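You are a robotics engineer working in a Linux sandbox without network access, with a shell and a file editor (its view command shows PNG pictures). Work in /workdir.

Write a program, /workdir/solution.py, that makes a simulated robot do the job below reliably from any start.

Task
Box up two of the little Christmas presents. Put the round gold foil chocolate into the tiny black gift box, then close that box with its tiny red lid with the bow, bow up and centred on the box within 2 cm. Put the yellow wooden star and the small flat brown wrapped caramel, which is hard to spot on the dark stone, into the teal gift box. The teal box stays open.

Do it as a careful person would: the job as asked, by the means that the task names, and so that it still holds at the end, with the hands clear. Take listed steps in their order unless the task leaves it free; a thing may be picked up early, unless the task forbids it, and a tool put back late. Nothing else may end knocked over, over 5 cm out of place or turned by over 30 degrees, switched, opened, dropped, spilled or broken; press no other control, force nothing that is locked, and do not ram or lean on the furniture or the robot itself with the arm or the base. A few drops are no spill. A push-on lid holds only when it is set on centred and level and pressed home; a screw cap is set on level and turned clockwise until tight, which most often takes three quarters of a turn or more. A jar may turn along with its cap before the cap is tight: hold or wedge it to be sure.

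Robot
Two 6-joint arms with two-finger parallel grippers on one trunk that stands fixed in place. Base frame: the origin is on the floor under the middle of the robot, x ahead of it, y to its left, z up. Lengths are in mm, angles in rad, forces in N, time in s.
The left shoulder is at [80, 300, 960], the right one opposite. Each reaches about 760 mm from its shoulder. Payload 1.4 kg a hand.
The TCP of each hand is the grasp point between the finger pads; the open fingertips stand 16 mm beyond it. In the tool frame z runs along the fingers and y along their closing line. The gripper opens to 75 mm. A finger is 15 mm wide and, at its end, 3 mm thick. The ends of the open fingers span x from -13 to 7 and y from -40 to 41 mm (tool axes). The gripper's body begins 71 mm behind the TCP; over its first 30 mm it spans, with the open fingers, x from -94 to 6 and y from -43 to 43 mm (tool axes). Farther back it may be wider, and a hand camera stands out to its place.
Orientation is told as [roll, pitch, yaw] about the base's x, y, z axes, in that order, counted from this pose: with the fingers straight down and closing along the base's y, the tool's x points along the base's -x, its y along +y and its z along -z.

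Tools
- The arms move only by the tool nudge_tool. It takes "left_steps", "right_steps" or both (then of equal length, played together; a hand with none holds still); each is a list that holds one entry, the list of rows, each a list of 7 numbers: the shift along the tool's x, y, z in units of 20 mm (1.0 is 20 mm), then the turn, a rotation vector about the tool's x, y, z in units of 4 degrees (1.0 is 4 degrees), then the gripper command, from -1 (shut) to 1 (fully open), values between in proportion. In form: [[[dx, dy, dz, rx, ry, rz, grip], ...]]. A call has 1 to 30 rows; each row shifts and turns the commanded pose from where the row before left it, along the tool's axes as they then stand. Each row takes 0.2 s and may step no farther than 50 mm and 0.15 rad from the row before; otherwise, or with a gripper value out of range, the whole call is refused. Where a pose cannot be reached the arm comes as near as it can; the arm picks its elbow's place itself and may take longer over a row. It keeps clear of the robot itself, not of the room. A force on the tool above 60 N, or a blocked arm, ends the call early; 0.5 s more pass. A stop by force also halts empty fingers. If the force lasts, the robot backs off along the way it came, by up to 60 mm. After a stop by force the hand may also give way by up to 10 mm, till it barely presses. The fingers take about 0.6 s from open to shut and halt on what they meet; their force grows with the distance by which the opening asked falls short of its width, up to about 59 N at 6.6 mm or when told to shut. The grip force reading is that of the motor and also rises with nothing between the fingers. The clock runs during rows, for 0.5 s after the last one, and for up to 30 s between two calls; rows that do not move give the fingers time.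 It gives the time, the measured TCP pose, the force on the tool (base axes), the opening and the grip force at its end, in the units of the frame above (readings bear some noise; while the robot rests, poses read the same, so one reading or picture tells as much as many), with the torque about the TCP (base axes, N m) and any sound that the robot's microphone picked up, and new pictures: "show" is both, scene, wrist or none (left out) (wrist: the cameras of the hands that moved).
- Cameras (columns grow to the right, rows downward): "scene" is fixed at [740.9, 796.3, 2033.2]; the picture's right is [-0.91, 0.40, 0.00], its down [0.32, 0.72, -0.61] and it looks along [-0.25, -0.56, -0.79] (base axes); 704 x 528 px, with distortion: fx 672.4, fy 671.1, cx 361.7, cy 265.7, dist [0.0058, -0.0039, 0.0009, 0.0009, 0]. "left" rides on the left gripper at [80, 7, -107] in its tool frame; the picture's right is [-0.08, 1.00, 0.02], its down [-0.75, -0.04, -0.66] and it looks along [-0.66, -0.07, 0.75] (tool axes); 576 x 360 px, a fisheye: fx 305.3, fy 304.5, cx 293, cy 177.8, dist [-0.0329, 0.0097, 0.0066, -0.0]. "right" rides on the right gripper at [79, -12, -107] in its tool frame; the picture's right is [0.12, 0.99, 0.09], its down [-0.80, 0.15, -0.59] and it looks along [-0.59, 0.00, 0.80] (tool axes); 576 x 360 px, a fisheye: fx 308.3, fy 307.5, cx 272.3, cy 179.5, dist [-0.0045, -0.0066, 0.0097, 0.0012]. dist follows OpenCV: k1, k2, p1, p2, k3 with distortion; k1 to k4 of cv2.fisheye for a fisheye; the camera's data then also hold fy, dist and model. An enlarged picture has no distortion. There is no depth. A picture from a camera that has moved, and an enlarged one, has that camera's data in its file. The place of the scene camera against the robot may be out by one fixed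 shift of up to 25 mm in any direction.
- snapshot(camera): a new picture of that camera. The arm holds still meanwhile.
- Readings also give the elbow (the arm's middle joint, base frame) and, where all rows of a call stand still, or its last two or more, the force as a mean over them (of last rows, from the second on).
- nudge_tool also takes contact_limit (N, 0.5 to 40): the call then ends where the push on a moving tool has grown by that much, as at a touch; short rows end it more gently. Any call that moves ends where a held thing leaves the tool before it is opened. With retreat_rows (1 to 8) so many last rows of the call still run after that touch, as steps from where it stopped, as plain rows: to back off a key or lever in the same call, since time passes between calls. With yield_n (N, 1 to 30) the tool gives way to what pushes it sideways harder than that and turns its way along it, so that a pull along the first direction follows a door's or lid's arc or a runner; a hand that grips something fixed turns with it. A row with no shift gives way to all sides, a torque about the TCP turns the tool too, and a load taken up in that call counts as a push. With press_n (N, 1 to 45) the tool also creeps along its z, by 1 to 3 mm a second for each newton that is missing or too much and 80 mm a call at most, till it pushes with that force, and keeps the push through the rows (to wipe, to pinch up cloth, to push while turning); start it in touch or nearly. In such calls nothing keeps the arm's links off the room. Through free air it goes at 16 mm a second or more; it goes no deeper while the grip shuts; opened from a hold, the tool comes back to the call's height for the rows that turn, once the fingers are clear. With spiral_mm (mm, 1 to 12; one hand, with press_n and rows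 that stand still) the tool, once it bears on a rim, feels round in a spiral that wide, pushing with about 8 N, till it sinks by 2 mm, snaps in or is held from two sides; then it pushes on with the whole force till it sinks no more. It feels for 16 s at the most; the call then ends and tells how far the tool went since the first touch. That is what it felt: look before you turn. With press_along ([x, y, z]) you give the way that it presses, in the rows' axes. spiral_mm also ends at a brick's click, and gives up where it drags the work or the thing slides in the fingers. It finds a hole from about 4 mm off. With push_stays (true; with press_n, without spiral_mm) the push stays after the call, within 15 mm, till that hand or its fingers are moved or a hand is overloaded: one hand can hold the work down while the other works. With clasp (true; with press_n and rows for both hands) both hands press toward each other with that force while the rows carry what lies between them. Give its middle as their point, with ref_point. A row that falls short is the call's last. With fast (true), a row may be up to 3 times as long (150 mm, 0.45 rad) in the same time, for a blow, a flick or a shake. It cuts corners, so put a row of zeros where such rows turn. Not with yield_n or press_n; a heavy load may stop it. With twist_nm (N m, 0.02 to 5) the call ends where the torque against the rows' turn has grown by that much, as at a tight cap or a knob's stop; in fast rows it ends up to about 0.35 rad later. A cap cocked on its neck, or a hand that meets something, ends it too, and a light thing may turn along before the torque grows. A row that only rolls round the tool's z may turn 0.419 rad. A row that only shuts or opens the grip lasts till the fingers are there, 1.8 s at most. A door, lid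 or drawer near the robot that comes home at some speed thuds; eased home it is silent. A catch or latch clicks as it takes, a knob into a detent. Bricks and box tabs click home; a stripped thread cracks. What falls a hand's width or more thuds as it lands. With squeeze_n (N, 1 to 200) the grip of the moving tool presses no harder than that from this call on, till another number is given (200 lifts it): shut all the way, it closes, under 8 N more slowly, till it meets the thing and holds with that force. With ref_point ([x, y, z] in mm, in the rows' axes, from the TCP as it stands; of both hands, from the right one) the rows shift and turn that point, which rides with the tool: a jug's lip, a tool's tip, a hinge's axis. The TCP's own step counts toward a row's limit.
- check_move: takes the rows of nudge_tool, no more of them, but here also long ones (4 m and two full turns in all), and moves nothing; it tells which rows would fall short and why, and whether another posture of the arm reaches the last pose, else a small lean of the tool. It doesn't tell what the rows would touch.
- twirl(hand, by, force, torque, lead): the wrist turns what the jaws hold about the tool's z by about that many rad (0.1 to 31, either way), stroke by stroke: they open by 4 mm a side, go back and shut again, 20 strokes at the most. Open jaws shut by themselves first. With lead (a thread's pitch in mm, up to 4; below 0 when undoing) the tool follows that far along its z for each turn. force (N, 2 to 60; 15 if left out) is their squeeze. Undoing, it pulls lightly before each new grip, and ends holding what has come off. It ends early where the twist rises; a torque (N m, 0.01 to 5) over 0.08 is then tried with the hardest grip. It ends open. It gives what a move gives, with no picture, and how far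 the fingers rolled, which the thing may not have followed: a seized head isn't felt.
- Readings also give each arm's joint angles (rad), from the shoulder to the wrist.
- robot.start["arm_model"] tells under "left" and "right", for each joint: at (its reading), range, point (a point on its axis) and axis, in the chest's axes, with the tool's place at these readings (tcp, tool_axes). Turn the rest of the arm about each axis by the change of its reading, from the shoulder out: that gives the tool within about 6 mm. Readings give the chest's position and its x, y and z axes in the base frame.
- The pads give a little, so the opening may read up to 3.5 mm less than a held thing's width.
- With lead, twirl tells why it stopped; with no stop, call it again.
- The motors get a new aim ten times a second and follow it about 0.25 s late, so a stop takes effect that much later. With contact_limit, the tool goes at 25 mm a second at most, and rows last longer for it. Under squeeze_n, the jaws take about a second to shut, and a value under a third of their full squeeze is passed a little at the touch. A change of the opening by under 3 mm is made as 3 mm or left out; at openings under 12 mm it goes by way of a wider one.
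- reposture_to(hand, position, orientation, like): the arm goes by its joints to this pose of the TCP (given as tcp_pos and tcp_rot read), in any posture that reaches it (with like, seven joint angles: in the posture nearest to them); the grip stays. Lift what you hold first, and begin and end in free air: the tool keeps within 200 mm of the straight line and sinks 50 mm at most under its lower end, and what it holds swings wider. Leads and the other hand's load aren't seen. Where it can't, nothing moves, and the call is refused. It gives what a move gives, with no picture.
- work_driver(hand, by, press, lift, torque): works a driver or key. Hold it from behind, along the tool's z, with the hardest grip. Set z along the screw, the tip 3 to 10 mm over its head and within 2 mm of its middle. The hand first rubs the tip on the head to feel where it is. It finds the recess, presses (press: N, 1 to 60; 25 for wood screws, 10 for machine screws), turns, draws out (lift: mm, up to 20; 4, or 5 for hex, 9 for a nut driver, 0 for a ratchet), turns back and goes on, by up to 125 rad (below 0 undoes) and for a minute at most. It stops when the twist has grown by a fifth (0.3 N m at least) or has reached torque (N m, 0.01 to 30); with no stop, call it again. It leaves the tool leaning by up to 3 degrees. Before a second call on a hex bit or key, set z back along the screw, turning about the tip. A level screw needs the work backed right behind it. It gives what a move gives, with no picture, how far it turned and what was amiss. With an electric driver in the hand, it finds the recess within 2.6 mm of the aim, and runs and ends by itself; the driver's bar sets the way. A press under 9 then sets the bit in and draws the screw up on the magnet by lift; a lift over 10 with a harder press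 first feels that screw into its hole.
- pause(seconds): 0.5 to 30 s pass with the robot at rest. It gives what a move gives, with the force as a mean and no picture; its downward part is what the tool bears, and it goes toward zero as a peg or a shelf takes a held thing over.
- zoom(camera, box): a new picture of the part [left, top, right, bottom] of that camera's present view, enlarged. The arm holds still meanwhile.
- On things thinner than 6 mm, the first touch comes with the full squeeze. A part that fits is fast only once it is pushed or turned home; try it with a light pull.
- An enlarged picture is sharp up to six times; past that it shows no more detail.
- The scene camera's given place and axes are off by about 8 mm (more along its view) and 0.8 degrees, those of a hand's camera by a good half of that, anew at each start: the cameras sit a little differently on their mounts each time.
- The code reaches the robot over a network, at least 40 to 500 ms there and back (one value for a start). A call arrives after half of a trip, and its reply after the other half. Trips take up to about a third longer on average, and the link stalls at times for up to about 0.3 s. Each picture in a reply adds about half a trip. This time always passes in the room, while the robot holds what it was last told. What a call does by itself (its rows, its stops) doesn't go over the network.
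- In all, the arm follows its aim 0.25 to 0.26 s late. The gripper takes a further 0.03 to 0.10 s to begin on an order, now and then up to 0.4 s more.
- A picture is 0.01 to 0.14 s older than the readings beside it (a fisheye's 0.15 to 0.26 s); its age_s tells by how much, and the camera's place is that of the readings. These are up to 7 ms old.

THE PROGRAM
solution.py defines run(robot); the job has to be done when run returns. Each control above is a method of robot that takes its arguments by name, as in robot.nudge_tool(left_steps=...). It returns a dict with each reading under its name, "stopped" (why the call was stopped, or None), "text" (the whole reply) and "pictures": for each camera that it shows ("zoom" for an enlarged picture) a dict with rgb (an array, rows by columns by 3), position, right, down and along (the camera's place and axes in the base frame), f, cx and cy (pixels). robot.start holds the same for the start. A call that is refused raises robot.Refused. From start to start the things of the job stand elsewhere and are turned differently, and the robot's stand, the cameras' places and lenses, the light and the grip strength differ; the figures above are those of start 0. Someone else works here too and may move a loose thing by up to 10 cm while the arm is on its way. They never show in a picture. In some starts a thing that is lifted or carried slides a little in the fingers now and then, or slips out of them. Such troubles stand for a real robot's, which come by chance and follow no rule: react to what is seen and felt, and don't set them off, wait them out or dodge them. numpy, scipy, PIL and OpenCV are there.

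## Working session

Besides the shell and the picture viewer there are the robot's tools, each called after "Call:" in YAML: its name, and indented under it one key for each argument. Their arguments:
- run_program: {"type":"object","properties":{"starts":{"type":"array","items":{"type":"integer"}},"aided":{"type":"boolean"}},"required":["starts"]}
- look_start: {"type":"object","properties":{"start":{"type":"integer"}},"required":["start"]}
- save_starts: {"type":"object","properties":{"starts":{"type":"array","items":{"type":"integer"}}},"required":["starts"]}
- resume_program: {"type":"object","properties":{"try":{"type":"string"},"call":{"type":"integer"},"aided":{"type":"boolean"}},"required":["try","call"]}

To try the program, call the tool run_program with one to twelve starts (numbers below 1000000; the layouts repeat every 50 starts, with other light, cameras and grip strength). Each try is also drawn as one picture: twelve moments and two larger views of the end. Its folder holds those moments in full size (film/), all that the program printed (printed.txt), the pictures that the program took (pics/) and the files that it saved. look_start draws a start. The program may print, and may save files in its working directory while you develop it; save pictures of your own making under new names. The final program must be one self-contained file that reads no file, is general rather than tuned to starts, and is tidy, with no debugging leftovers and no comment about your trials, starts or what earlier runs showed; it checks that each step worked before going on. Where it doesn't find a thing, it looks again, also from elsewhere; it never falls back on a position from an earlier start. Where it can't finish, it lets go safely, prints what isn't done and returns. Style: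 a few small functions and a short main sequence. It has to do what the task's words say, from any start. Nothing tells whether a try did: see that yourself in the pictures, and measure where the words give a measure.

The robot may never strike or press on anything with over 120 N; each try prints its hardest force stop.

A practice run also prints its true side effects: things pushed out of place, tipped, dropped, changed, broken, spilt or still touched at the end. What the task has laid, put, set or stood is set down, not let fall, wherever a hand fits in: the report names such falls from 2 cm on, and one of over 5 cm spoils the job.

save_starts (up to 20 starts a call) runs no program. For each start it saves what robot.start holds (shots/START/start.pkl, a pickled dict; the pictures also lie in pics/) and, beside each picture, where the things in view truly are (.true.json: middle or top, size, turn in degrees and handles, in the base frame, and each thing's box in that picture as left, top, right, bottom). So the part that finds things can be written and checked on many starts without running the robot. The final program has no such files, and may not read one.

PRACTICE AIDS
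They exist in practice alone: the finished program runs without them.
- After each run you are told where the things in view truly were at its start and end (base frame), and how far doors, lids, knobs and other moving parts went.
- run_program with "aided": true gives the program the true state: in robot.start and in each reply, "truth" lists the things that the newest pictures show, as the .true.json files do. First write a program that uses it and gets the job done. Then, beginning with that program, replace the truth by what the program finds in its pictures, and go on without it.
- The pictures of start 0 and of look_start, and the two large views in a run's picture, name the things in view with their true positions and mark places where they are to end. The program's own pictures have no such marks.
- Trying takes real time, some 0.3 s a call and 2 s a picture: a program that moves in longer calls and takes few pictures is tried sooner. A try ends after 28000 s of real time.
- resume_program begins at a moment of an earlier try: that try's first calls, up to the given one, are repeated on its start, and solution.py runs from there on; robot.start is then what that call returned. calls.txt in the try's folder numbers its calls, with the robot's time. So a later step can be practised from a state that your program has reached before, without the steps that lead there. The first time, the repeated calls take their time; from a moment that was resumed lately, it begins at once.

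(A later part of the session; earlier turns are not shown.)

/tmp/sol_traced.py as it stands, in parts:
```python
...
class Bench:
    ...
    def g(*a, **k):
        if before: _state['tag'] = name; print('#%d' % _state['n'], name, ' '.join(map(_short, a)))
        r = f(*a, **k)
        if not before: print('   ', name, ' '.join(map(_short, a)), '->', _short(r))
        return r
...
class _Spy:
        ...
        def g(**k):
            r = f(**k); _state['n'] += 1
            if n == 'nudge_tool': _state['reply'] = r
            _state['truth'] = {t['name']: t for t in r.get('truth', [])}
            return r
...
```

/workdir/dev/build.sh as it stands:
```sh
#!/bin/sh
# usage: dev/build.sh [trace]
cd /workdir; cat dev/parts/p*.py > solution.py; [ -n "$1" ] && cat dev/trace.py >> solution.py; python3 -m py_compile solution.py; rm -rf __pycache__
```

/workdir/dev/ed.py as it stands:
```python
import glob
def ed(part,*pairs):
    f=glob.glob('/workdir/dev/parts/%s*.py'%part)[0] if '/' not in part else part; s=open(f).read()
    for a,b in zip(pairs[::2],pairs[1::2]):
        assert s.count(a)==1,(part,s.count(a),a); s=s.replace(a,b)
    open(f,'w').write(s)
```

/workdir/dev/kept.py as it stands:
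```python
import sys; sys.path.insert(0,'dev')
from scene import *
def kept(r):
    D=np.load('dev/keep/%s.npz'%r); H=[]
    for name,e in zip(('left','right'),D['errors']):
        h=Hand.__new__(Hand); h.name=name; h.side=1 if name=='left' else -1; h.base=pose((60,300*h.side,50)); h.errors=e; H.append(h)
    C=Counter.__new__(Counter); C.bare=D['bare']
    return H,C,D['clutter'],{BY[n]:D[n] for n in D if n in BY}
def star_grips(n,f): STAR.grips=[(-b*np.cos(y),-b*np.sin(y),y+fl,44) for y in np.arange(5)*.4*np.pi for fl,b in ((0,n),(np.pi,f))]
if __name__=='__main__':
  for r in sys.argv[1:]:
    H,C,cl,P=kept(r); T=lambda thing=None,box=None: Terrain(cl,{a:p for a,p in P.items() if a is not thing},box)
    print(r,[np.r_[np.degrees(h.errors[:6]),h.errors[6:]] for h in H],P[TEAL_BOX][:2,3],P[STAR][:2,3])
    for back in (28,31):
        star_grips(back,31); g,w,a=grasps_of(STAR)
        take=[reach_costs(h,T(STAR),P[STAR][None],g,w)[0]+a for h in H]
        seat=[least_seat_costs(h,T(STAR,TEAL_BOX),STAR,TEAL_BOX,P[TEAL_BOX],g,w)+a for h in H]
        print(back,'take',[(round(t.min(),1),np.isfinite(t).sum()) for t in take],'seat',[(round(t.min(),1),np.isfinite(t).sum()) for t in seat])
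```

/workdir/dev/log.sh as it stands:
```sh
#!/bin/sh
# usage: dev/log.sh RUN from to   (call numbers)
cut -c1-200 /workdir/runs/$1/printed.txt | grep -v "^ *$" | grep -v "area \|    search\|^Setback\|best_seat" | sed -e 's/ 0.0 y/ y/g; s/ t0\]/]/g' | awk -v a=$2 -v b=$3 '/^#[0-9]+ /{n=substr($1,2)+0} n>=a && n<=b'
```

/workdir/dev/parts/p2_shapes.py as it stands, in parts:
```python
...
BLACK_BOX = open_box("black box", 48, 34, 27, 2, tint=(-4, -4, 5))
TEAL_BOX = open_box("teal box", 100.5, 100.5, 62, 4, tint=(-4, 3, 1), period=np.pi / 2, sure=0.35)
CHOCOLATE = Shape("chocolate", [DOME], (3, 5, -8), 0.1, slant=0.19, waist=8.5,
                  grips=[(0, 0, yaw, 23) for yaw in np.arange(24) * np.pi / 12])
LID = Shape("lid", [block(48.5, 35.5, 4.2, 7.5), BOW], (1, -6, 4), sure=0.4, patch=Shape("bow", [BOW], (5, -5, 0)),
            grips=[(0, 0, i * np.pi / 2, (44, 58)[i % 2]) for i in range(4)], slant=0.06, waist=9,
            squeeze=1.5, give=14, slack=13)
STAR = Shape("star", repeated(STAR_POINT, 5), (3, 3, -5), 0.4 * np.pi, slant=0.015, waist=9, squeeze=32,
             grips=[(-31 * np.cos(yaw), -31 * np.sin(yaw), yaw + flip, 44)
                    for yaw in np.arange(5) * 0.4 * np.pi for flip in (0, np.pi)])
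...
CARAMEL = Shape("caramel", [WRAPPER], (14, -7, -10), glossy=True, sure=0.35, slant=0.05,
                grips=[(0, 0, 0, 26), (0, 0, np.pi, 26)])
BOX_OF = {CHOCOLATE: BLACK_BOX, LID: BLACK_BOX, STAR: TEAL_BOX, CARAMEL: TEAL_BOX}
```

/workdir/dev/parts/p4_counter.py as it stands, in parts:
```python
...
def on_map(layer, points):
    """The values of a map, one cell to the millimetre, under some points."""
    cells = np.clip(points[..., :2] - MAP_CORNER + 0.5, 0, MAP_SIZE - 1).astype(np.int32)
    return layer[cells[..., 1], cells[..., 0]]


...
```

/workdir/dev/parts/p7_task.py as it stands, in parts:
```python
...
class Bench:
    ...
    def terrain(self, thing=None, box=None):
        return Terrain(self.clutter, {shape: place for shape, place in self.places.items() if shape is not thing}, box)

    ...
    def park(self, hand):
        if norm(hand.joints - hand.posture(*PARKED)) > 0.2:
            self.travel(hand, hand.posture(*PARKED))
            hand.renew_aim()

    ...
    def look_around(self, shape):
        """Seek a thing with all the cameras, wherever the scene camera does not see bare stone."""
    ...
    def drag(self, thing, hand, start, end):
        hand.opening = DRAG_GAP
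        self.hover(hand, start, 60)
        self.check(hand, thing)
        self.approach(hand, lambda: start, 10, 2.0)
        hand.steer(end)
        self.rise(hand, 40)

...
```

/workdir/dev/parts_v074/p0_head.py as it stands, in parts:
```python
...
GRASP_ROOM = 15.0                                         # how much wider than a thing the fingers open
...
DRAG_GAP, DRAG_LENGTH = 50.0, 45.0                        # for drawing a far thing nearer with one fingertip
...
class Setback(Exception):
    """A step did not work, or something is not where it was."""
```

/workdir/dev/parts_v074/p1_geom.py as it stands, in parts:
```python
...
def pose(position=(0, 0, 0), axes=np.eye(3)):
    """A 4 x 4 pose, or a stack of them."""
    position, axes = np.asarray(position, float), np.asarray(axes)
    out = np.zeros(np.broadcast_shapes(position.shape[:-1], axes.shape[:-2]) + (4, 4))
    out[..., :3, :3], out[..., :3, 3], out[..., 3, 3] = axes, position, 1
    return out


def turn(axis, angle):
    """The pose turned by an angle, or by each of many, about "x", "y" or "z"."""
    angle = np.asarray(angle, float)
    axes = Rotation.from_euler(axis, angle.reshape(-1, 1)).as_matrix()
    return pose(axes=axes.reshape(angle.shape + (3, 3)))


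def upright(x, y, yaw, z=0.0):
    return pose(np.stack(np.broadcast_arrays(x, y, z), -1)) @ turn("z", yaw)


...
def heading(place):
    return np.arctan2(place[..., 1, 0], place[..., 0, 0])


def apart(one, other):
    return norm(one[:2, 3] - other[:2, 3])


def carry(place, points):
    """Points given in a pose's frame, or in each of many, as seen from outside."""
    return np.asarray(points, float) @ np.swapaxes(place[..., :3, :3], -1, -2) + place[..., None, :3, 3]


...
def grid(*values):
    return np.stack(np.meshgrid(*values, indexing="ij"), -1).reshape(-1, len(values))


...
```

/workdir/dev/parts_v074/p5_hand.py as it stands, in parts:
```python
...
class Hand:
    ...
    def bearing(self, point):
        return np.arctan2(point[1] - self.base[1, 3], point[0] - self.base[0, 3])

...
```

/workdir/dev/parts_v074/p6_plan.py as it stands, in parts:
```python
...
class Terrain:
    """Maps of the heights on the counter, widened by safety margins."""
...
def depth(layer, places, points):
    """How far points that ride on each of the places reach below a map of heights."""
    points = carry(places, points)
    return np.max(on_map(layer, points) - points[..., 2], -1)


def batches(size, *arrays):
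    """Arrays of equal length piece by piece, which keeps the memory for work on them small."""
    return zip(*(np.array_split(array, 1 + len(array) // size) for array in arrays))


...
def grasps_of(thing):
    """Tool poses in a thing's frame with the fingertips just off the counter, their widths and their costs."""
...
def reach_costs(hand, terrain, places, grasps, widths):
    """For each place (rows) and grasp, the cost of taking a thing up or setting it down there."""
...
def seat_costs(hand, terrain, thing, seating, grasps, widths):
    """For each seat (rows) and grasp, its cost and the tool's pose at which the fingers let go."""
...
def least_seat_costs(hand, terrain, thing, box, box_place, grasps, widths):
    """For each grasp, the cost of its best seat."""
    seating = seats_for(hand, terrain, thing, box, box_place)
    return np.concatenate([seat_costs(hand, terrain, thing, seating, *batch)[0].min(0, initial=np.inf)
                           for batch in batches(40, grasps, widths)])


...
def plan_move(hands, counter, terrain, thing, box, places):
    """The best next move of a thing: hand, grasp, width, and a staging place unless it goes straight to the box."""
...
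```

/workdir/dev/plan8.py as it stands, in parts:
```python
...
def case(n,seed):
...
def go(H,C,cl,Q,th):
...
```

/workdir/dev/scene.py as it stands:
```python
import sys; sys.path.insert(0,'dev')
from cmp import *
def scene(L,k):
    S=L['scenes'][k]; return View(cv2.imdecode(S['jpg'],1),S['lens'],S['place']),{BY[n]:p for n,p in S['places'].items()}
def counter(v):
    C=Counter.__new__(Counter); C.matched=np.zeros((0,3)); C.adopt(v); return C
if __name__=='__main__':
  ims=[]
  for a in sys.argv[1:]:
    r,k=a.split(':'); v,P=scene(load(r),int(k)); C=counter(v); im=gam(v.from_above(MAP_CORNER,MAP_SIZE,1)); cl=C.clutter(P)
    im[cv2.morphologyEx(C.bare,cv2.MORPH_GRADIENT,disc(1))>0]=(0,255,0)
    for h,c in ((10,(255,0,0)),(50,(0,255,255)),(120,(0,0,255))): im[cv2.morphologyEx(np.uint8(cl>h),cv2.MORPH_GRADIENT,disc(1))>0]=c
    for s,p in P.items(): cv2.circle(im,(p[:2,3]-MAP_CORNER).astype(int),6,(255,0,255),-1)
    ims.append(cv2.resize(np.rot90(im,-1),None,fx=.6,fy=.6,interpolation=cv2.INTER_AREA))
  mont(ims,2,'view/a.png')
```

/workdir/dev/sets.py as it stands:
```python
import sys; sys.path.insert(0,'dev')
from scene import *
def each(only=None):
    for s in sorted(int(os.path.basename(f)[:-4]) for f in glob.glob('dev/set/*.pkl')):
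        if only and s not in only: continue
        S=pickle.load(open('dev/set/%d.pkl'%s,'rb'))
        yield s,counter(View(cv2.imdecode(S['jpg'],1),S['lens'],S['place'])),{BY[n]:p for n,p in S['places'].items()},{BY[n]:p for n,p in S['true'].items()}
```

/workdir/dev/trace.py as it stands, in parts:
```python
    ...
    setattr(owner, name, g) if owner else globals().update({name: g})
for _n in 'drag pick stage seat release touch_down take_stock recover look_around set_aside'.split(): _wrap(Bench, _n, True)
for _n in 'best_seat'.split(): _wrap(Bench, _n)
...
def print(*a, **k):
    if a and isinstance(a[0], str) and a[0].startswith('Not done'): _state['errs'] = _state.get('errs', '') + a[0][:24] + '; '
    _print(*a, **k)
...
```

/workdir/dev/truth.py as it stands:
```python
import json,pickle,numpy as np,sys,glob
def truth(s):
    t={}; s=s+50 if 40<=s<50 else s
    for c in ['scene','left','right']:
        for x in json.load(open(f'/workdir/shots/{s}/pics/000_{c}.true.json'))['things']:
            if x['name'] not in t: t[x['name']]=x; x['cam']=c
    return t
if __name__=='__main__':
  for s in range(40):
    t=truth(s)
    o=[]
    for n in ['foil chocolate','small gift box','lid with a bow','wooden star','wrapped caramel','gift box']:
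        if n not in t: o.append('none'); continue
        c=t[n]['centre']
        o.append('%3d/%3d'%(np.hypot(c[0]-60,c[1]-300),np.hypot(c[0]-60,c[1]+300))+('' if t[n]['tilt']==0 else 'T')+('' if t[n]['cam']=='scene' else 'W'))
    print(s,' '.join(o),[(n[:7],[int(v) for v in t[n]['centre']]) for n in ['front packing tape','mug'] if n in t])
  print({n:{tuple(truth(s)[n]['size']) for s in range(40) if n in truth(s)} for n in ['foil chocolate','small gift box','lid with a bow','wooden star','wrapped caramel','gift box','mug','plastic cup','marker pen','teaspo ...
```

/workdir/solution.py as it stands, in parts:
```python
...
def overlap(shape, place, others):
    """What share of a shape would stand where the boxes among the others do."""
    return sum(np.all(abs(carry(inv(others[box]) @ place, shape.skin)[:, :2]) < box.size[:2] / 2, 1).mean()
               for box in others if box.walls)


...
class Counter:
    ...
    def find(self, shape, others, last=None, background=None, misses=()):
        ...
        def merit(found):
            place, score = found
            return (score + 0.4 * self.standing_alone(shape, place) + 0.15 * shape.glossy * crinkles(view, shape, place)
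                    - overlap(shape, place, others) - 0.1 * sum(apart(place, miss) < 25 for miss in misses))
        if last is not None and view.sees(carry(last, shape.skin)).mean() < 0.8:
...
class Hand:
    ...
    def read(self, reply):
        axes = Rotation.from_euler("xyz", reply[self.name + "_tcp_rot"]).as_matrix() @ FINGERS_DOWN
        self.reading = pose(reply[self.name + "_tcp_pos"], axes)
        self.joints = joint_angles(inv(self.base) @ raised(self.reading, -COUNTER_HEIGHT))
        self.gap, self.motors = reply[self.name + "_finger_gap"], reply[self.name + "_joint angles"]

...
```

```bash
cd /workdir && cat dev/plan8.txt; timeout 560 tail --pid=5753 -f /dev/null; echo ----; tail -n 12 dev/plan8.txt
```

```text
51.1 caramel: r50 | r41 r41 | l35 FALL20 | l54
352.1 black box: r20 | r28 | l46 FALL21 | l46
72.1 caramel: r28 | r41 | l46 l35 FALL42 | r50 l41 FALL26
80.1 chocolate: r55 | r46 | l20 FALL22 | l35
95.1 star: r47 | r46 | l41 FALL24 | l35
72.2 teal box: r28 | r35 | l46 l41 FALL24 | l46 l35
377.2 teal box: r35 | r35 | l41 FALL24 | r54 l35
----
51.1 caramel: r50 | r41 r41 | l35 FALL20 | l54
352.1 black box: r20 | r28 | l46 FALL21 | l46
72.1 caramel: r28 | r41 | l46 l35 FALL42 | r50 l41 FALL26
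80.1 chocolate: r55 | r46 | l20 FALL22 | l35
95.1 star: r47 | r46 | l41 FALL24 | l35
72.2 teal box: r28 | r35 | l46 l41 FALL24 | l46 l35
377.2 teal box: r35 | r35 | l41 FALL24 | r54 l35
96.2 teal box: r41 | r41 | l28 | NONE(take inf free 0 seat 0 r 625 box r 502)
99.2 teal box: r28 | l41 | r20 l28 FALL22 | l41
51.3 teal box: r52 | r46 r41 | l41 FALL26 | l46 FALL22
72.3 lid: r28 | r35 | l41 l35 FALL26 | l41 FALL25
81.3 teal box: r28 l35 | r41 l41 | r28 FALL23 | r41 FALL26
```

```bash
cd /workdir && kill -- -$(cat /tmp/bash_jobs.1000/acaae5443066/pid); tail -n 4 dev/plan8.txt; python3 - <<'E'
import sys; sys.path.insert(0,'dev')
from ed import ed
ed('p6','''def seats_for(hand''','''def least_reach_costs(hands, terrain, thing, places):
    """For each place, the cost of the best grasp of a thing that lies there."""
    return np.min([np.min(reach_costs(hand, terrain, places, grasps, widths) + awkward, 1)
                   for hand in hands for grasps, widths, awkward in batches(200, *grasps_of(thing))], 0)


def seats_for(hand''','''def plan_topple(hands''','''def plan_shove(hands, counter, terrain, thing, place):
    """For a thing that is hemmed in: a hand, and the poses between which one fingertip pushes it into the open."""
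    others, everything = terrain(thing), terrain()
    yaws, lengths = grid(np.arange(12) * np.pi / 6, [DRAG_LENGTH, 2 * DRAG_LENGTH]).T
    ways = upright(*place[:2, 3], heading(place) + yaws)
    goals = ways @ upright(lengths, 0, 0) @ inv(ways) @ place
    beyond = ways @ upright(lengths + thing.radius + 15, 0, 0)
    free = (depth(others.near, goals, thing.skin) < 1) & (on_map(counter.bare, beyond[:, :3, 3]) > 0)
    onward = np.where(free, least_reach_costs(hands, others, thing, goals) + lengths / 15, np.inf)
    yaw, lean, roll = grid([-0.6, -0.3, 0, 0.3, 0.6], np.radians([15, 30, 45, 55, 65]), np.arange(-2, 3) * np.pi / 4).T
    tips = (turn("z", yaw) @ turn("y", np.pi - lean) @ turn("z", roll)
            @ upright(0, np.copysign(DRAG_GAP / 2 + 3, roll), 0, -16))
    widths, best, least = np.full(len(tips), DRAG_GAP - GRASP_ROOM), None, np.inf
    for way, length, cost in zip(ways[free], lengths[free], onward[free]):
        skin = carry(inv(way) @ place, thing.skin)
        stroke = way @ upright(skin[abs(skin[:, 1]) < 12, 0].min() + np.linspace(-14, length, 4), 0, 0)
        for hand in hands:
            points = upright(*stroke[:, :2, 3].T, hand.bearing(place[:3, 3]), 8)
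            costs = (cost + reach_costs(hand, everything, points[:1], tips, widths)[0]
                     + reach_costs(hand, others, points[1:], tips, widths).max(0))
            if costs.min() < least:
                best, least = (hand, *(points[[0, -1]] @ tips[costs.argmin()])), costs.min()
    return best


def plan_topple(hands''',
'''    if not np.isfinite(totals.min()):
        raise Setback(f"no hand can bring the {thing.name} to the {box.name}")
''','''    if not np.isfinite(totals.min()):
        return None
''','''    """The best next move of a thing: hand, grasp, width, and a staging place unless it goes straight to the box."""''',
'''    """A thing's best next move, if any: hand, grasp, width, and a staging place unless it goes straight to the box."""''')
ed('p7','''            if shape not in self.places:
                self.look_around(shape)''','''            if shape not in self.places or (thing, shape) in self.dead_ends:
                self.look_around(shape)''',
'''        hand, grasp, width, stage = plan_move(self.hands, self.counter, self.terrain, thing, box, self.places)
''','''        plan = plan_move(self.hands, self.counter, self.terrain, thing, box, self.places)
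        if not plan:
            return self.unblock(thing)
        hand, grasp, width, stage = plan
''','''    def set_aside(self, hand):''','''    def unblock(self, thing):
        """With no way to move a thing, push it into the open; failing that, doubt where it or its box was seen."""
        place, box = self.places[thing], BOX_OF[thing]
        hemmed_in = np.isinf(least_reach_costs(self.hands, self.terrain(thing), thing, place[None])[0])
        shove = hemmed_in and plan_shove(self.hands, self.counter, self.terrain, thing, place)
        if shove:
            return self.drag(thing, *shove)
        suspect = thing if hemmed_in else box
        self.dead_ends.append((thing, suspect))
        self.misses.append(self.places[suspect])
        raise Setback(f"no hand can bring the {thing.name} to the {box.name}")

    def set_aside(self, hand):''',
'''        self.moves = dict.fromkeys(BOX_OF, 0)
''','''        self.moves, self.dead_ends = dict.fromkeys(BOX_OF, 0), []
''','''        self.packed.add(thing)
        self.backgrounds[box]''','''        self.packed.add(thing)
        self.dead_ends.clear()    # it may have been in another thing's way
        self.backgrounds[box]''',
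'''            self.park(hand)
        spots = grid(''','''            self.park(hand)
        self.places.pop(shape, None)
        spots = grid(''',
'''        waiting = set() if CHOCOLATE in self.packed else {LID}
''','''        waiting = set() if CHOCOLATE in self.packed else {LID}
        waiting |= {end[0] for end in self.dead_ends if self.dead_ends.count(end) > 2}
''')
E
cat > dev/shove.py <<'E'
# shove planner: teal box in front of the caramel (layout 46), and things tight against the teal box
import sys; sys.path.insert(0,'dev')
from plan8 import *
def one(a):
    cv2.setNumThreads(1); n,seed,th=a; th=BY[th]; H,C,cl,P,who=case(n,seed); rng=np.random.default_rng(seed); t=time.time()
    P={k:P[k] for k in (TEAL_BOX,BLACK_BOX,th)}
    if n==46:
        (_,_,Q,Tr),=each([n]); P={k:Q[k] for k in P}; P[TEAL_BOX]=pose(np.r_[-34,-81,0]+(seed>1)*np.r_[rng.normal(0,10,2),0])@P[TEAL_BOX]
    else:
        side=P[TEAL_BOX]@turn('z',rng.integers(4)*np.pi/2); q=turn('z',np.pi/2+rng.normal(0,.1) if th is CARAMEL else rng.uniform(0,7))
        P[th]=side@pose((52-carry(q,th.skin)[:,0].min(),rng.normal(0,15),0))@q
    return '%d.%d %s:'%a+go(H,C,cl,P,th)+'  %.0fs'%(time.time()-t)
if __name__=='__main__':
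    A=[(46,s,'caramel') for s in range(1,7)]+[(n,n,('caramel','caramel','star','chocolate')[i%4]) for i,n in enumerate((0,1,4,5,6,7,9,10,12,13,14,15,16,17,18,19,20,23,25,26,27,28,29,30))]
    for s in Pool(2).imap(one,A): print(s,flush=True)
E
OMP_NUM_THREADS=1 OPENBLAS_NUM_THREADS=1 timeout 570 python3 dev/shove.py
```

```text
99.2 teal box: r28 | l41 | r20 l28 FALL22 | l41
51.3 teal box: r52 | r46 r41 | l41 FALL26 | l46 FALL22
72.3 lid: r28 | r35 | l41 l35 FALL26 | l41 FALL25
81.3 teal box: r28 l35 | r41 l41 | r28 FALL23 | r41 FALL26
46.1 caramel: l42  3s
46.2 caramel: SHOVE l41  7s
46.3 caramel: SHOVE l52 l28  9s
46.4 caramel: SHOVE l46 l20  9s
46.5 caramel: SHOVE l41  7s
46.6 caramel: l41  3s
0.0 caramel: l41  3s
1.1 caramel: NONE(take inf free 0 seat 19 r 627 box r 656)  4s
4.4 star: l20  17s
5.5 chocolate: l46 r55  5s
6.6 caramel: NONE(take inf free 0 seat 18 r 673 box r 658)  6s
7.7 caramel: NONE(take inf free inf seat 9 r 700 box r 634)  4s
9.9 star: l46 l35  21s
10.10 chocolate: NONE(take inf free 0 seat 4 r 553 box r 565)  7s
12.12 caramel: l41  3s
13.13 caramel: NONE(take inf free 0 seat 9 r 630 box r 606)  5s
14.14 star: NONE(take inf free 0 seat 2 r 625 box r 572)  24s
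15.15 chocolate: NONE(take inf free 0 seat 3 r 633 box r 484)  6s
16.16 caramel: l41  3s
17.17 caramel: l28  3s
18.18 star: NONE(take inf free 6 seat 5 r 697 box r 621)  17s
19.19 chocolate: r55  4s
20.20 caramel: l41 l10  6s
23.23 caramel: NONE(take inf free inf seat 6 r 647 box r 585)  6s
25.25 star: l28 l35  33s
26.26 chocolate: NONE(take inf free inf seat 4 r 701 box r 637)  6s
27.27 caramel: NONE(take inf free 0 seat 10 r 585 box r 618)  5s
28.28 caramel: l35  3s
29.29 star: r35 l35  36s
30.30 chocolate: NONE(take inf free inf seat 4 r 728 box r 581)  6s
```

```bash
cd /workdir && python3 - <<'E'
import sys; sys.path.insert(0,'dev')
from ed import ed
ed('p6','''(depth(others.near, goals, thing.skin) < 1)''','''(depth(others.tight, goals, 0.7 * thing.skin) < 1)''')
ed('dev/shove.py',"""    return '%d.%d %s:'%a+go(""","""    h=min(H,key=lambda h:apart(h.base,P[th])); d=(P[th]-P[TEAL_BOX])[:2,3]; ang=np.degrees((np.arctan2(d[1],d[0])-h.bearing(P[th][:3,3])+np.pi)%(2*np.pi)-np.pi)
    return '%d.%d %s:'%a+' side %.0f'%ang+go(""")
E
OMP_NUM_THREADS=1 OPENBLAS_NUM_THREADS=1 timeout 570 python3 dev/shove.py | grep "SHOVE\|NONE"
```

```text
46.2 caramel: side -14 SHOVE l41  7s
46.3 caramel: side -9 SHOVE l52 l28  9s
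46.4 caramel: side -14 SHOVE l46 l20  9s
46.5 caramel: side -9 SHOVE l41  7s
1.1 caramel: side 113 SHOVE l52  4s
6.6 caramel: side 74 NONE(take inf free 0 seat 18 r 673 box r 658)  6s
7.7 caramel: side -4 NONE(take inf free inf seat 9 r 700 box r 634)  4s
10.10 chocolate: side -45 NONE(take inf free 0 seat 4 r 553 box r 565)  7s
13.13 caramel: side -108 NONE(take inf free 0 seat 9 r 630 box r 606)  6s
14.14 star: side 50 NONE(take inf free 0 seat 2 r 625 box r 572)  25s
15.15 chocolate: side -5 NONE(take inf free 0 seat 3 r 633 box r 484)  6s
18.18 star: side -23 NONE(take inf free 6 seat 5 r 697 box r 621)  16s
23.23 caramel: side 17 NONE(take inf free inf seat 6 r 647 box r 585)  5s
26.26 chocolate: side -12 NONE(take inf free inf seat 4 r 701 box r 637)  6s
27.27 caramel: side 117 SHOVE l46  5s
30.30 chocolate: side 59 NONE(take inf free inf seat 4 r 728 box r 581)  6s
```

```bash
cd /workdir && cat dev/hres.py; sed -n '40,58p' runs/076_start46/calls.txt | cut -c1-110; grep -n "reposture" runs/076_start46/calls.txt | cut -c1-60
```

```text
# usage: hres.py RUN scene_index PACKED,..  -> solution.py for resume_program with the state of that survey
import sys; sys.path.insert(0,'dev')
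from scene import *
L=load(sys.argv[1]); S=L['scenes'][int(sys.argv[2])]; C=S['colours']
src=''.join(open(f).read() for f in sorted(glob.glob('dev/parts/p*')))
h='''

def run(robot):
    class R:
        def __getattr__(s,n): return getattr(robot,n)
    r=R(); r.start={**robot.pause(seconds=0.5),'pictures':robot.snapshot(camera='scene')['pictures']}
    BY={s.name:s for s in (*BOX_OF,TEAL_BOX,BLACK_BOX)}
    bench = Bench(r); bench.calibrate()
    bench.colours={BY[n]:np.array(c) for n,c in %r.items()}
    bench.places={BY[n]:np.array(c) for n,c in %r.items()}
    bench.backgrounds=dict.fromkeys(bench.colours,replace(bench.counter.view,rgb=0*bench.counter.view.rgb))
    bench.packed={%s}; bench.moves=dict.fromkeys(BOX_OF,3)
    bench.survey()
    for thing in iter(bench.next_thing, None):
        bench.advance(thing)
    for thing, box in BOX_OF.items():
        if thing not in bench.packed: print('Not done', thing.name)
''' % ({n:c.tolist() for n,c in C.items()},{n:p.tolist() for n,p in S['places'].items()},sys.argv[3])
open('solution.py','w').write(src+h+open('dev/trace.py').read())
40 40.4 s zoom
41 42.2 s nudge_tool
42 42.3 s zoom
43 44.3 s nudge_tool
44 44.4 s zoom
45 49.6 s nudge_tool
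46 54.4 s zoom
47 54.5 s zoom
48 54.6 s zoom
49 54.8 s zoom
50 54.9 s zoom
51 55.0 s zoom
52 55.1 s zoom
53 55.3 s zoom
54 55.4 s zoom
55 67.7 s nudge_tool
56 70.7 s nudge_tool
57 70.8 s zoom
58 72.6 s nudge_tool
82:82 107.9 s reposture_to
123:123 163.9 s reposture_to
163:163 228.8 s reposture_to
```

```bash
cd /workdir && sed -i "s/for _n in 'drag pick/for _n in 'unblock drag pick/" dev/trace.py && python3 dev/hres.py 077_start46 3 CHOCOLATE,LID,STAR
```

```text
(no output)
```

Call:
resume_program:
  try: "076_start46"
  call: 163

```text
start 46: the program ran to its end; ended at 380 s after 121 calls; force stops 0; side effects: none; picture: runs/081_start46/film.png
truly, at the start (base frame, mm): foil chocolate middle [622.0, -39.0, 915.0], turned 137.0 degrees; small gift box middle [618.0, -317.0, 920.0], turned 124.0 degrees; lid with a bow middle [551.0, -26.0, 916.0], turned -91.0 degrees; wooden star middle [502.0, 422.0, 915.0], turned 157.0 degrees; gift box middle [577.0, 315.0, 938.0], turned -98.0 degrees; wrapped caramel middle [675.0, 166.0, 916.0], turned 97.0 degrees; box lid middle [632.0, -518.0, 928.0], turned -49.0 degrees; front packing tape middle [748.0, -208.0, 992.0], turned -87.0 degrees; mug middle [728.0, 378.0, 956.0], turned -153.0 degrees
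truly, at the end (base frame, mm): foil chocolate middle [618.0, -319.0, 919.0], turned 162.0 degrees; small gift box middle [618.0, -317.0, 920.0], turned 125.0 degrees; lid with a bow middle [618.0, -317.0, 941.0], turned -55.0 degrees; wooden star middle [538.0, 234.0, 919.0], turned 75.0 degrees; gift box middle [543.0, 234.0, 938.0], turned -96.0 degrees; wrapped caramel middle [541.0, 229.0, 936.0], turned 71.0 degrees
truly, parts that move: top kitchen chest drawer slides from 0 (shut) to 585 (open) mm: 0 at the start, 0 to 0 on the way, 0 at the end; second kitchen chest drawer slides from 0 (shut) to 585 (open) mm: 0 at the start, 0 to 0 on the way, 0 at the end
                                                                                                                                                                                                                                                                                                                                                                                                                                                                                                                                                                                                                                                                                                                                                                                                                                                                                                                                                                                                                                                                                                                                                                                                                                                                                                                                                                                                                                                                                                                                                                                                                                                                                                                                                                                      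                                                                                                                                                                                                                                                                                                                                                                                                                                                                                                                                                                                                                                                                                                                                                                                     real 173 s cpu 32 mb 283
```

```bash
cd /workdir && dev/log.sh 081_start46 40 130 | cut -c1-210 | head -32
```

```text
#47 take_stock .
  stock teal box[535.1 242.1 y84] star*[535.1 242.1 y84] lid*[616.2 -311.3 27.0 y128] black box[616.0 -311.0 y124] chocolate*[615.7 -310.7 y20] caramel[671.9 176.1 y
    plan_move (left right) . . caramel teal box . -> None
#56 unblock . caramel
#56 drag . caramel left [675.4 182.7 33.3 y-137 t45] [657.1 80.4 33.3 y-137 t45]
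      look16 [675.7 187.9 94.6 y-134 t51] reg 122 [ 0.9  0.7 -0.9]
    confirm caramel 0.697 wrist 0.33
      look17 [676.7 184.0 68.3 y-135 t48] reg 118 [0.4 0.5 0.3]
      look18 [676.3 182.1 50.5 y-135 t47] reg 106 [ 0.1  0.  -0.3]
#64 touch_down . left [675.4 182.7 33.3 y-137 t45]
#72 take_stock .
  stock teal box[535.1 242.1 y84] star*[535.1 242.1 y84] lid*[616.1 -311.2 27.0 y129] black box[616.0 -311.0 y124] chocolate*[615.7 -310.7 y20] caramel[657.2 79.4 y9
    plan_move (left right) . . caramel teal box . -> (left [-7.7 0.0 18.0 y180 t52] 26 None)
#81 pick . left caramel [-7.7 0.0 18.0 y180 t52] 26
      look19 [647.7 76.7 83.6 y-167 t57] reg 108 [-1.6 -2.5 -0.6]
    confirm caramel 0.549 wrist 0.02
      look20 [651.9 75.4 57.0 y-169 t55] reg 104 [ 0.2 -0.1  0.3]
      look21 [650.0 76.6 39.0 y-170 t54] reg 103 [-0.1 -0.7 -0.3]
    confirm caramel None wrist -0.05
#90 touch_down . left [649.6 78.2 18.0 y-171 t52]
      look22 [650.0 77.8 17.1 y-172 t52] reg 71 [ 0.2 -0.3  0.1]
    grip 0.0 -> gap 28.8 force 12.1 [650.1 77.8 17.2 y-172 t52]
      look23 [650.0 79.1 42.2 y-170 t54] reg 129 [-0.3  0.  -1. ]
#98 seat . left teal box
      look24 [526.0 238.6 120.9 y146 t47] reg NONE
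    confirm teal box () wrist 0.70
      look25 [523.3 240.8 119.6 y146 t47] reg NONE
      look26 [526.8 241.4 98.2 y147 t45] reg NONE
    confirm teal box () wrist 0.72
#104 touch_down . left [530.4 239.5 43.4 y151 t40]
#108 release . left 5 83.5
    grip 33.8 -> gap 33.9 force 0.0 [531.0 239.4 44.2 y150 t40]
```

```bash
cd /workdir; rm -rf dev/parts_v081; cp -r dev/parts dev/parts_v081; cat > dev/farbox.py <<'E'
import sys; sys.path.insert(0,'dev')
from plan8 import *
def one(a):
    cv2.setNumThreads(1); H,C,cl,_,who=case(*a); (_,_,P,Tr),=each([a[0]]); P={**Tr,**P}; s='%d.%d:'%a
    h=min(H,key=lambda h:apart(h.base,P[TEAL_BOX])); b=h.bearing(P[TEAL_BOX][:3,3]); g,w,aw=grasps_of(STAR)
    for pull in (0,30):
        box=pose(-pull*np.r_[np.cos(b),np.sin(b),0])@P[TEAL_BOX]; t=Terrain(cl,{TEAL_BOX:box},TEAL_BOX)
        c=least_seat_costs(h,t,STAR,TEAL_BOX,box,g,w)+aw; i=c.argmin()
        cc,tools=seat_costs(h,t,STAR,seats_for(h,t,STAR,TEAL_BOX,box),g[i][None],w[i][None]); p=tools[cc.argmin(),0]@inv(g[i])
        s+=' | cost %.0f fall %.0f'%(c.min(),carry(p,[[0,0,8]])[0,2]-12)
    return s
if __name__=='__main__':
    for s in Pool(2).imap(one,[(72,k) for k in range(16)]+[(95,k) for k in range(8)]): print(s,flush=True)
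E
OMP_NUM_THREADS=1 OPENBLAS_NUM_THREADS=1 timeout 570 python3 dev/farbox.py; python3 - <<'E'
import sys; sys.path.insert(0,'/workdir/dev')
from truth import *
for n in ('gift box','small gift box'):
    print(n,sorted([(int(min(np.hypot(c[0]-60,c[1]-300),np.hypot(c[0]-60,c[1]+300))),s) for s in range(50) if n in truth(s) for c in [truth(s)[n]['centre']]],reverse=True)[:8])
E
```

```text
72.0: | cost 22 fall 24 | cost 14 fall 18
72.1: | cost 26 fall 24 | cost 15 fall 24
72.2: | cost 26 fall 24 | cost 15 fall 24
72.3: | cost 19 fall 24 | cost 10 fall 17
72.4: | cost 34 fall 29 | cost 17 fall 23
72.5: | cost 25 fall 24 | cost 15 fall 24
72.6: | cost 23 fall 24 | cost 15 fall 24
72.7: | cost 22 fall 24 | cost 15 fall 18
72.8: | cost 26 fall 24 | cost 16 fall 24
72.9: | cost 31 fall 29 | cost 16 fall 24
72.10: | cost 22 fall 24 | cost 15 fall 24
72.11: | cost 24 fall 24 | cost 15 fall 24
72.12: | cost 21 fall 24 | cost 13 fall 18
72.13: | cost 31 fall 29 | cost 16 fall 24
72.14: | cost 20 fall 24 | cost 11 fall 17
72.15: | cost 23 fall 24 | cost 15 fall 24
95.0: | cost 15 fall 24 | cost 8 fall 17
95.1: | cost 15 fall 24 | cost 8 fall 17
95.2: | cost 11 fall 18 | cost 7 fall 15
95.3: | cost 16 fall 23 | cost 8 fall 17
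95.4: | cost 15 fall 24 | cost 8 fall 17
95.5: | cost 15 fall 24 | cost 8 fall 17
95.6: | cost 16 fall 24 | cost 8 fall 17
95.7: | cost 14 fall 19 | cost 8 fall 17
gift box [(722, 22), (698, 45), (691, 30), (684, 13), (679, 31), (671, 5), (670, 19), (666, 35)]
small gift box [(657, 43), (656, 5), (638, 26), (636, 13), (617, 28), (611, 45), (611, 23), (599, 34)]
```

```bash
cd /workdir && python3 dev/hres.py 077_start45 0 '*()' && python3 - <<'E'
s=open('solution.py').read()
s=s.replace("- overlap(shape, place, others) -","+ 0.25 * (shape is BLACK_BOX and overlap(shape, place, others) > 0) -")
s=s.replace("bench.moves=dict.fromkeys(BOX_OF,3)","bench.places={}; bench.moves.update({STAR:9,CARAMEL:9})")
open('solution.py','w').write(s)
E
```

```text
(no output)
```

Call:
resume_program:
  try: "077_start45"
  call: 45

```text
start 45: the program ran to its end; ended at 412 s after 189 calls; force stops 0; side effects: none; picture: runs/082_start45/film.png
truly, at the start (base frame, mm): foil chocolate middle [543.0, -170.0, 914.0], turned -172.0 degrees; small gift box middle [661.0, -415.0, 919.0], turned 1.0 degrees; lid with a bow middle [613.0, -151.0, 915.0], turned 163.0 degrees; wooden star middle [519.0, 382.0, 913.0], turned -173.0 degrees; gift box middle [733.0, 114.0, 936.0], turned 145.0 degrees; wrapped caramel middle [522.0, 230.0, 915.0], turned 35.0 degrees; mug middle [721.0, 344.0, 954.0], turned -64.0 degrees; front packing tape middle [751.0, -310.0, 990.0], turned -88.0 degrees; marker pen middle [803.0, -111.0, 914.0], turned -98.0 degrees
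truly, at the end (base frame, mm): foil chocolate middle [673.0, -422.0, 918.0], turned -159.0 degrees; small gift box middle [665.0, -420.0, 919.0], turned 0.0 degrees; lid with a bow middle [665.0, -419.0, 940.0], turned -180.0 degrees; wooden star middle [519.0, 382.0, 913.0], turned -173.0 degrees; gift box middle [733.0, 114.0, 936.0], turned 145.0 degrees; wrapped caramel middle [522.0, 230.0, 915.0], turned 35.0 degrees
truly, parts that move: top kitchen chest drawer slides from 0 (shut) to 585 (open) mm: 0 at the start, 0 to 0 on the way, 0 at the end; second kitchen chest drawer slides from 0 (shut) to 585 (open) mm: 0 at the start, 0 to 0 on the way, 0 at the end
                                                                                                                                                                                                                                                                                                                                                                                                                                                                                                                                                                                                                                                                                                                                                                                                                                                                                                                                                                                                                                                                                                                                                                                                                                                                                                                                                                                                                                                                                                                                                                                                                                                                                                                                                                                    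                                                                                                                                                                                                                                                                                                                                                                                                                                                                                                                                                                                                                                                                                                           Not done; Not done;  #58 no hand can bring the chocolate to the black box;  real 400 s cpu 57 mb 289
```

```bash
cd /workdir && dev/log.sh 082_start45 40 200 | sed 's/teal box\[[^]]*\] star\[[^]]*\]//; s/caramel\[.*//' | cut -c1-160 | grep -v "grip\|confirm [cl]"
```

```text
#48 take_stock .
  stock  lid[590.2 -147.3 y165] black box[769.5 143.2 y144] chocolate[519.6 -165.4 y1] 
    plan_move (left right) . . chocolate black box . -> None
#58 unblock . chocolate
SETBACK #58 no hand can bring the chocolate to the black box
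#58 recover .
#58 take_stock .
  stock  lid[590.3 -146.9 y164] black box[769.5 143.2 y144] chocolate[519.4 -165.3 y-5] 
#68 look_around . black box
      look16 [525.9 379.6 119.2 y-168 t30] reg 66 [3.1 0.4 1.1]
      look17 [551.9 210.6 107.3 y171 t33] reg 92 [ 0.8 -0.9 -0.3]
      look18 [531.8 38.0 109.5 y121 t41] reg 100 [-0.3 -0.1 -0.9]
      look19 [530.6 -380.0 116.4 y170 t30] reg 130 [ 3.1 -0.3 -0.4]
      look20 [551.1 -210.3 107.3 y-170 t33] reg 104 [ 0.4  0.  -0. ]
      look21 [530.8 -38.2 104.0 y-119 t41] reg 79 [-0.2  0.  -0.9]
    plan_move (left right) . . chocolate black box . -> (right [-5.8 1.9 20.7 y142 t36] 23 None)
#87 pick . right chocolate [-5.8 1.9 20.7 y142 t36] 23
      look22 [512.4 -163.5 81.3 y134 t42] reg 76 [1.9 1.5 1.4]
      look23 [518.6 -161.0 58.2 y135 t40] reg 74 [ 0.5  0.1 -0.2]
      look24 [517.4 -161.5 51.0 y136 t39] reg 70 [0.  0.5 0.1]
      look25 [515.2 -162.8 45.5 y136 t39] reg 67 [ 0.  -0.3  0.2]
#96 touch_down . right [513.5 -163.8 20.7 y138 t36]
      look26 [513.8 -163.3 22.3 y138 t36] reg 52 [0.3 0.9 0. ]
      look27 [514.8 -162.8 48.9 y136 t39] reg 84 [-0.4 -0.6 -1. ]
#107 seat . right black box
      look28 [628.7 -408.2 88.6 y132 t55] reg NONE
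    confirm black box () wrist 0.45
      look29 [632.3 -409.2 75.4 y133 t54] reg NONE
      look30 [631.0 -412.3 65.3 y135 t53] reg NONE
      look31 [630.4 -414.4 63.2 y134 t53] reg NONE
      look32 [632.7 -414.2 57.3 y134 t53] reg 14 [ 2.9 -0.2 -0.3]
      look33 [631.6 -410.9 52.5 y134 t52] reg 23 [ 0.1 -0.3 -0. ]
    confirm black box () wrist 0.76
#119 touch_down . right [631.6 -410.0 37.8 y135 t51]
#125 release . right 5 51.3
#129 take_stock .
  stock  lid[579.3 -212.4 y159] black box[644.6 -414.2 y13] chocolate*[646.2 -412.9 y-1] 
    plan_move (left right) . . lid black box . -> (right [7.2 -0.0 18.8 y-0 t46] 44 None)
#139 pick . right lid [7.2 -0.0 18.8 y-0 t46] 44
      look34 [570.2 -209.1 83.1 y155 t51] reg 88 [-0.5  0.2  0.3]
      look35 [575.0 -207.6 55.5 y157 t49] reg 77 [-0.1  1.1 -0.2]
      look36 [575.1 -207.4 52.7 y157 t49] reg 76 [-0.   0.9  0. ]
      look37 [573.3 -208.3 46.5 y157 t48] reg 75 [-0.2  0.4  0. ]
#148 touch_down . right [573.0 -209.6 18.8 y158 t46]
      look38 [573.3 -209.9 18.1 y158 t46] reg 29 [ 0.2 -0.3 -0. ]
      look39 [575.5 -211.3 39.5 y156 t48] reg 94 [ 0.2 -0.8 -1.1]
#157 seat . right black box
      look40 [638.2 -414.4 92.3 y-164 t50] reg 20 [2.  0.3 0.6]
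    confirm black box () wrist 0.57
      look41 [638.3 -415.4 66.7 y-165 t48] reg 35 [ 0.2 -0.1 -0.4]
      look42 [636.3 -422.8 44.2 y-178 t46] reg 34 [-0.9 -1.8 -0.7]
      look43 [635.3 -416.4 45.5 y-177 t46] reg 44 [ 0.3 -0.2 -0.5]
      look44 [638.0 -416.0 58.4 y-177 t47] reg 35 [-0.3 -0.2  0.3]
      look45 [636.5 -417.8 51.0 y-178 t47] reg 43 [-0. -0. -0.]
    confirm black box () wrist 0.80
#169 touch_down . right [636.8 -416.9 45.1 y-179 t46]
#173 release . right 13 39
      look46 [636.8 -416.5 72.7 y-178 t49] reg 35 [ 0.3  0.5 -0.1]
#179 take_stock .
  stock  lid*[641.2 -415.9 27.0 y144] black box[643.5 -416.9 y0] chocolate*[646.2 -412.9 y-1] 
Not done star
Not done caramel
```

```bash
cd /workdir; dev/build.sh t
```

```text
(no output)
```

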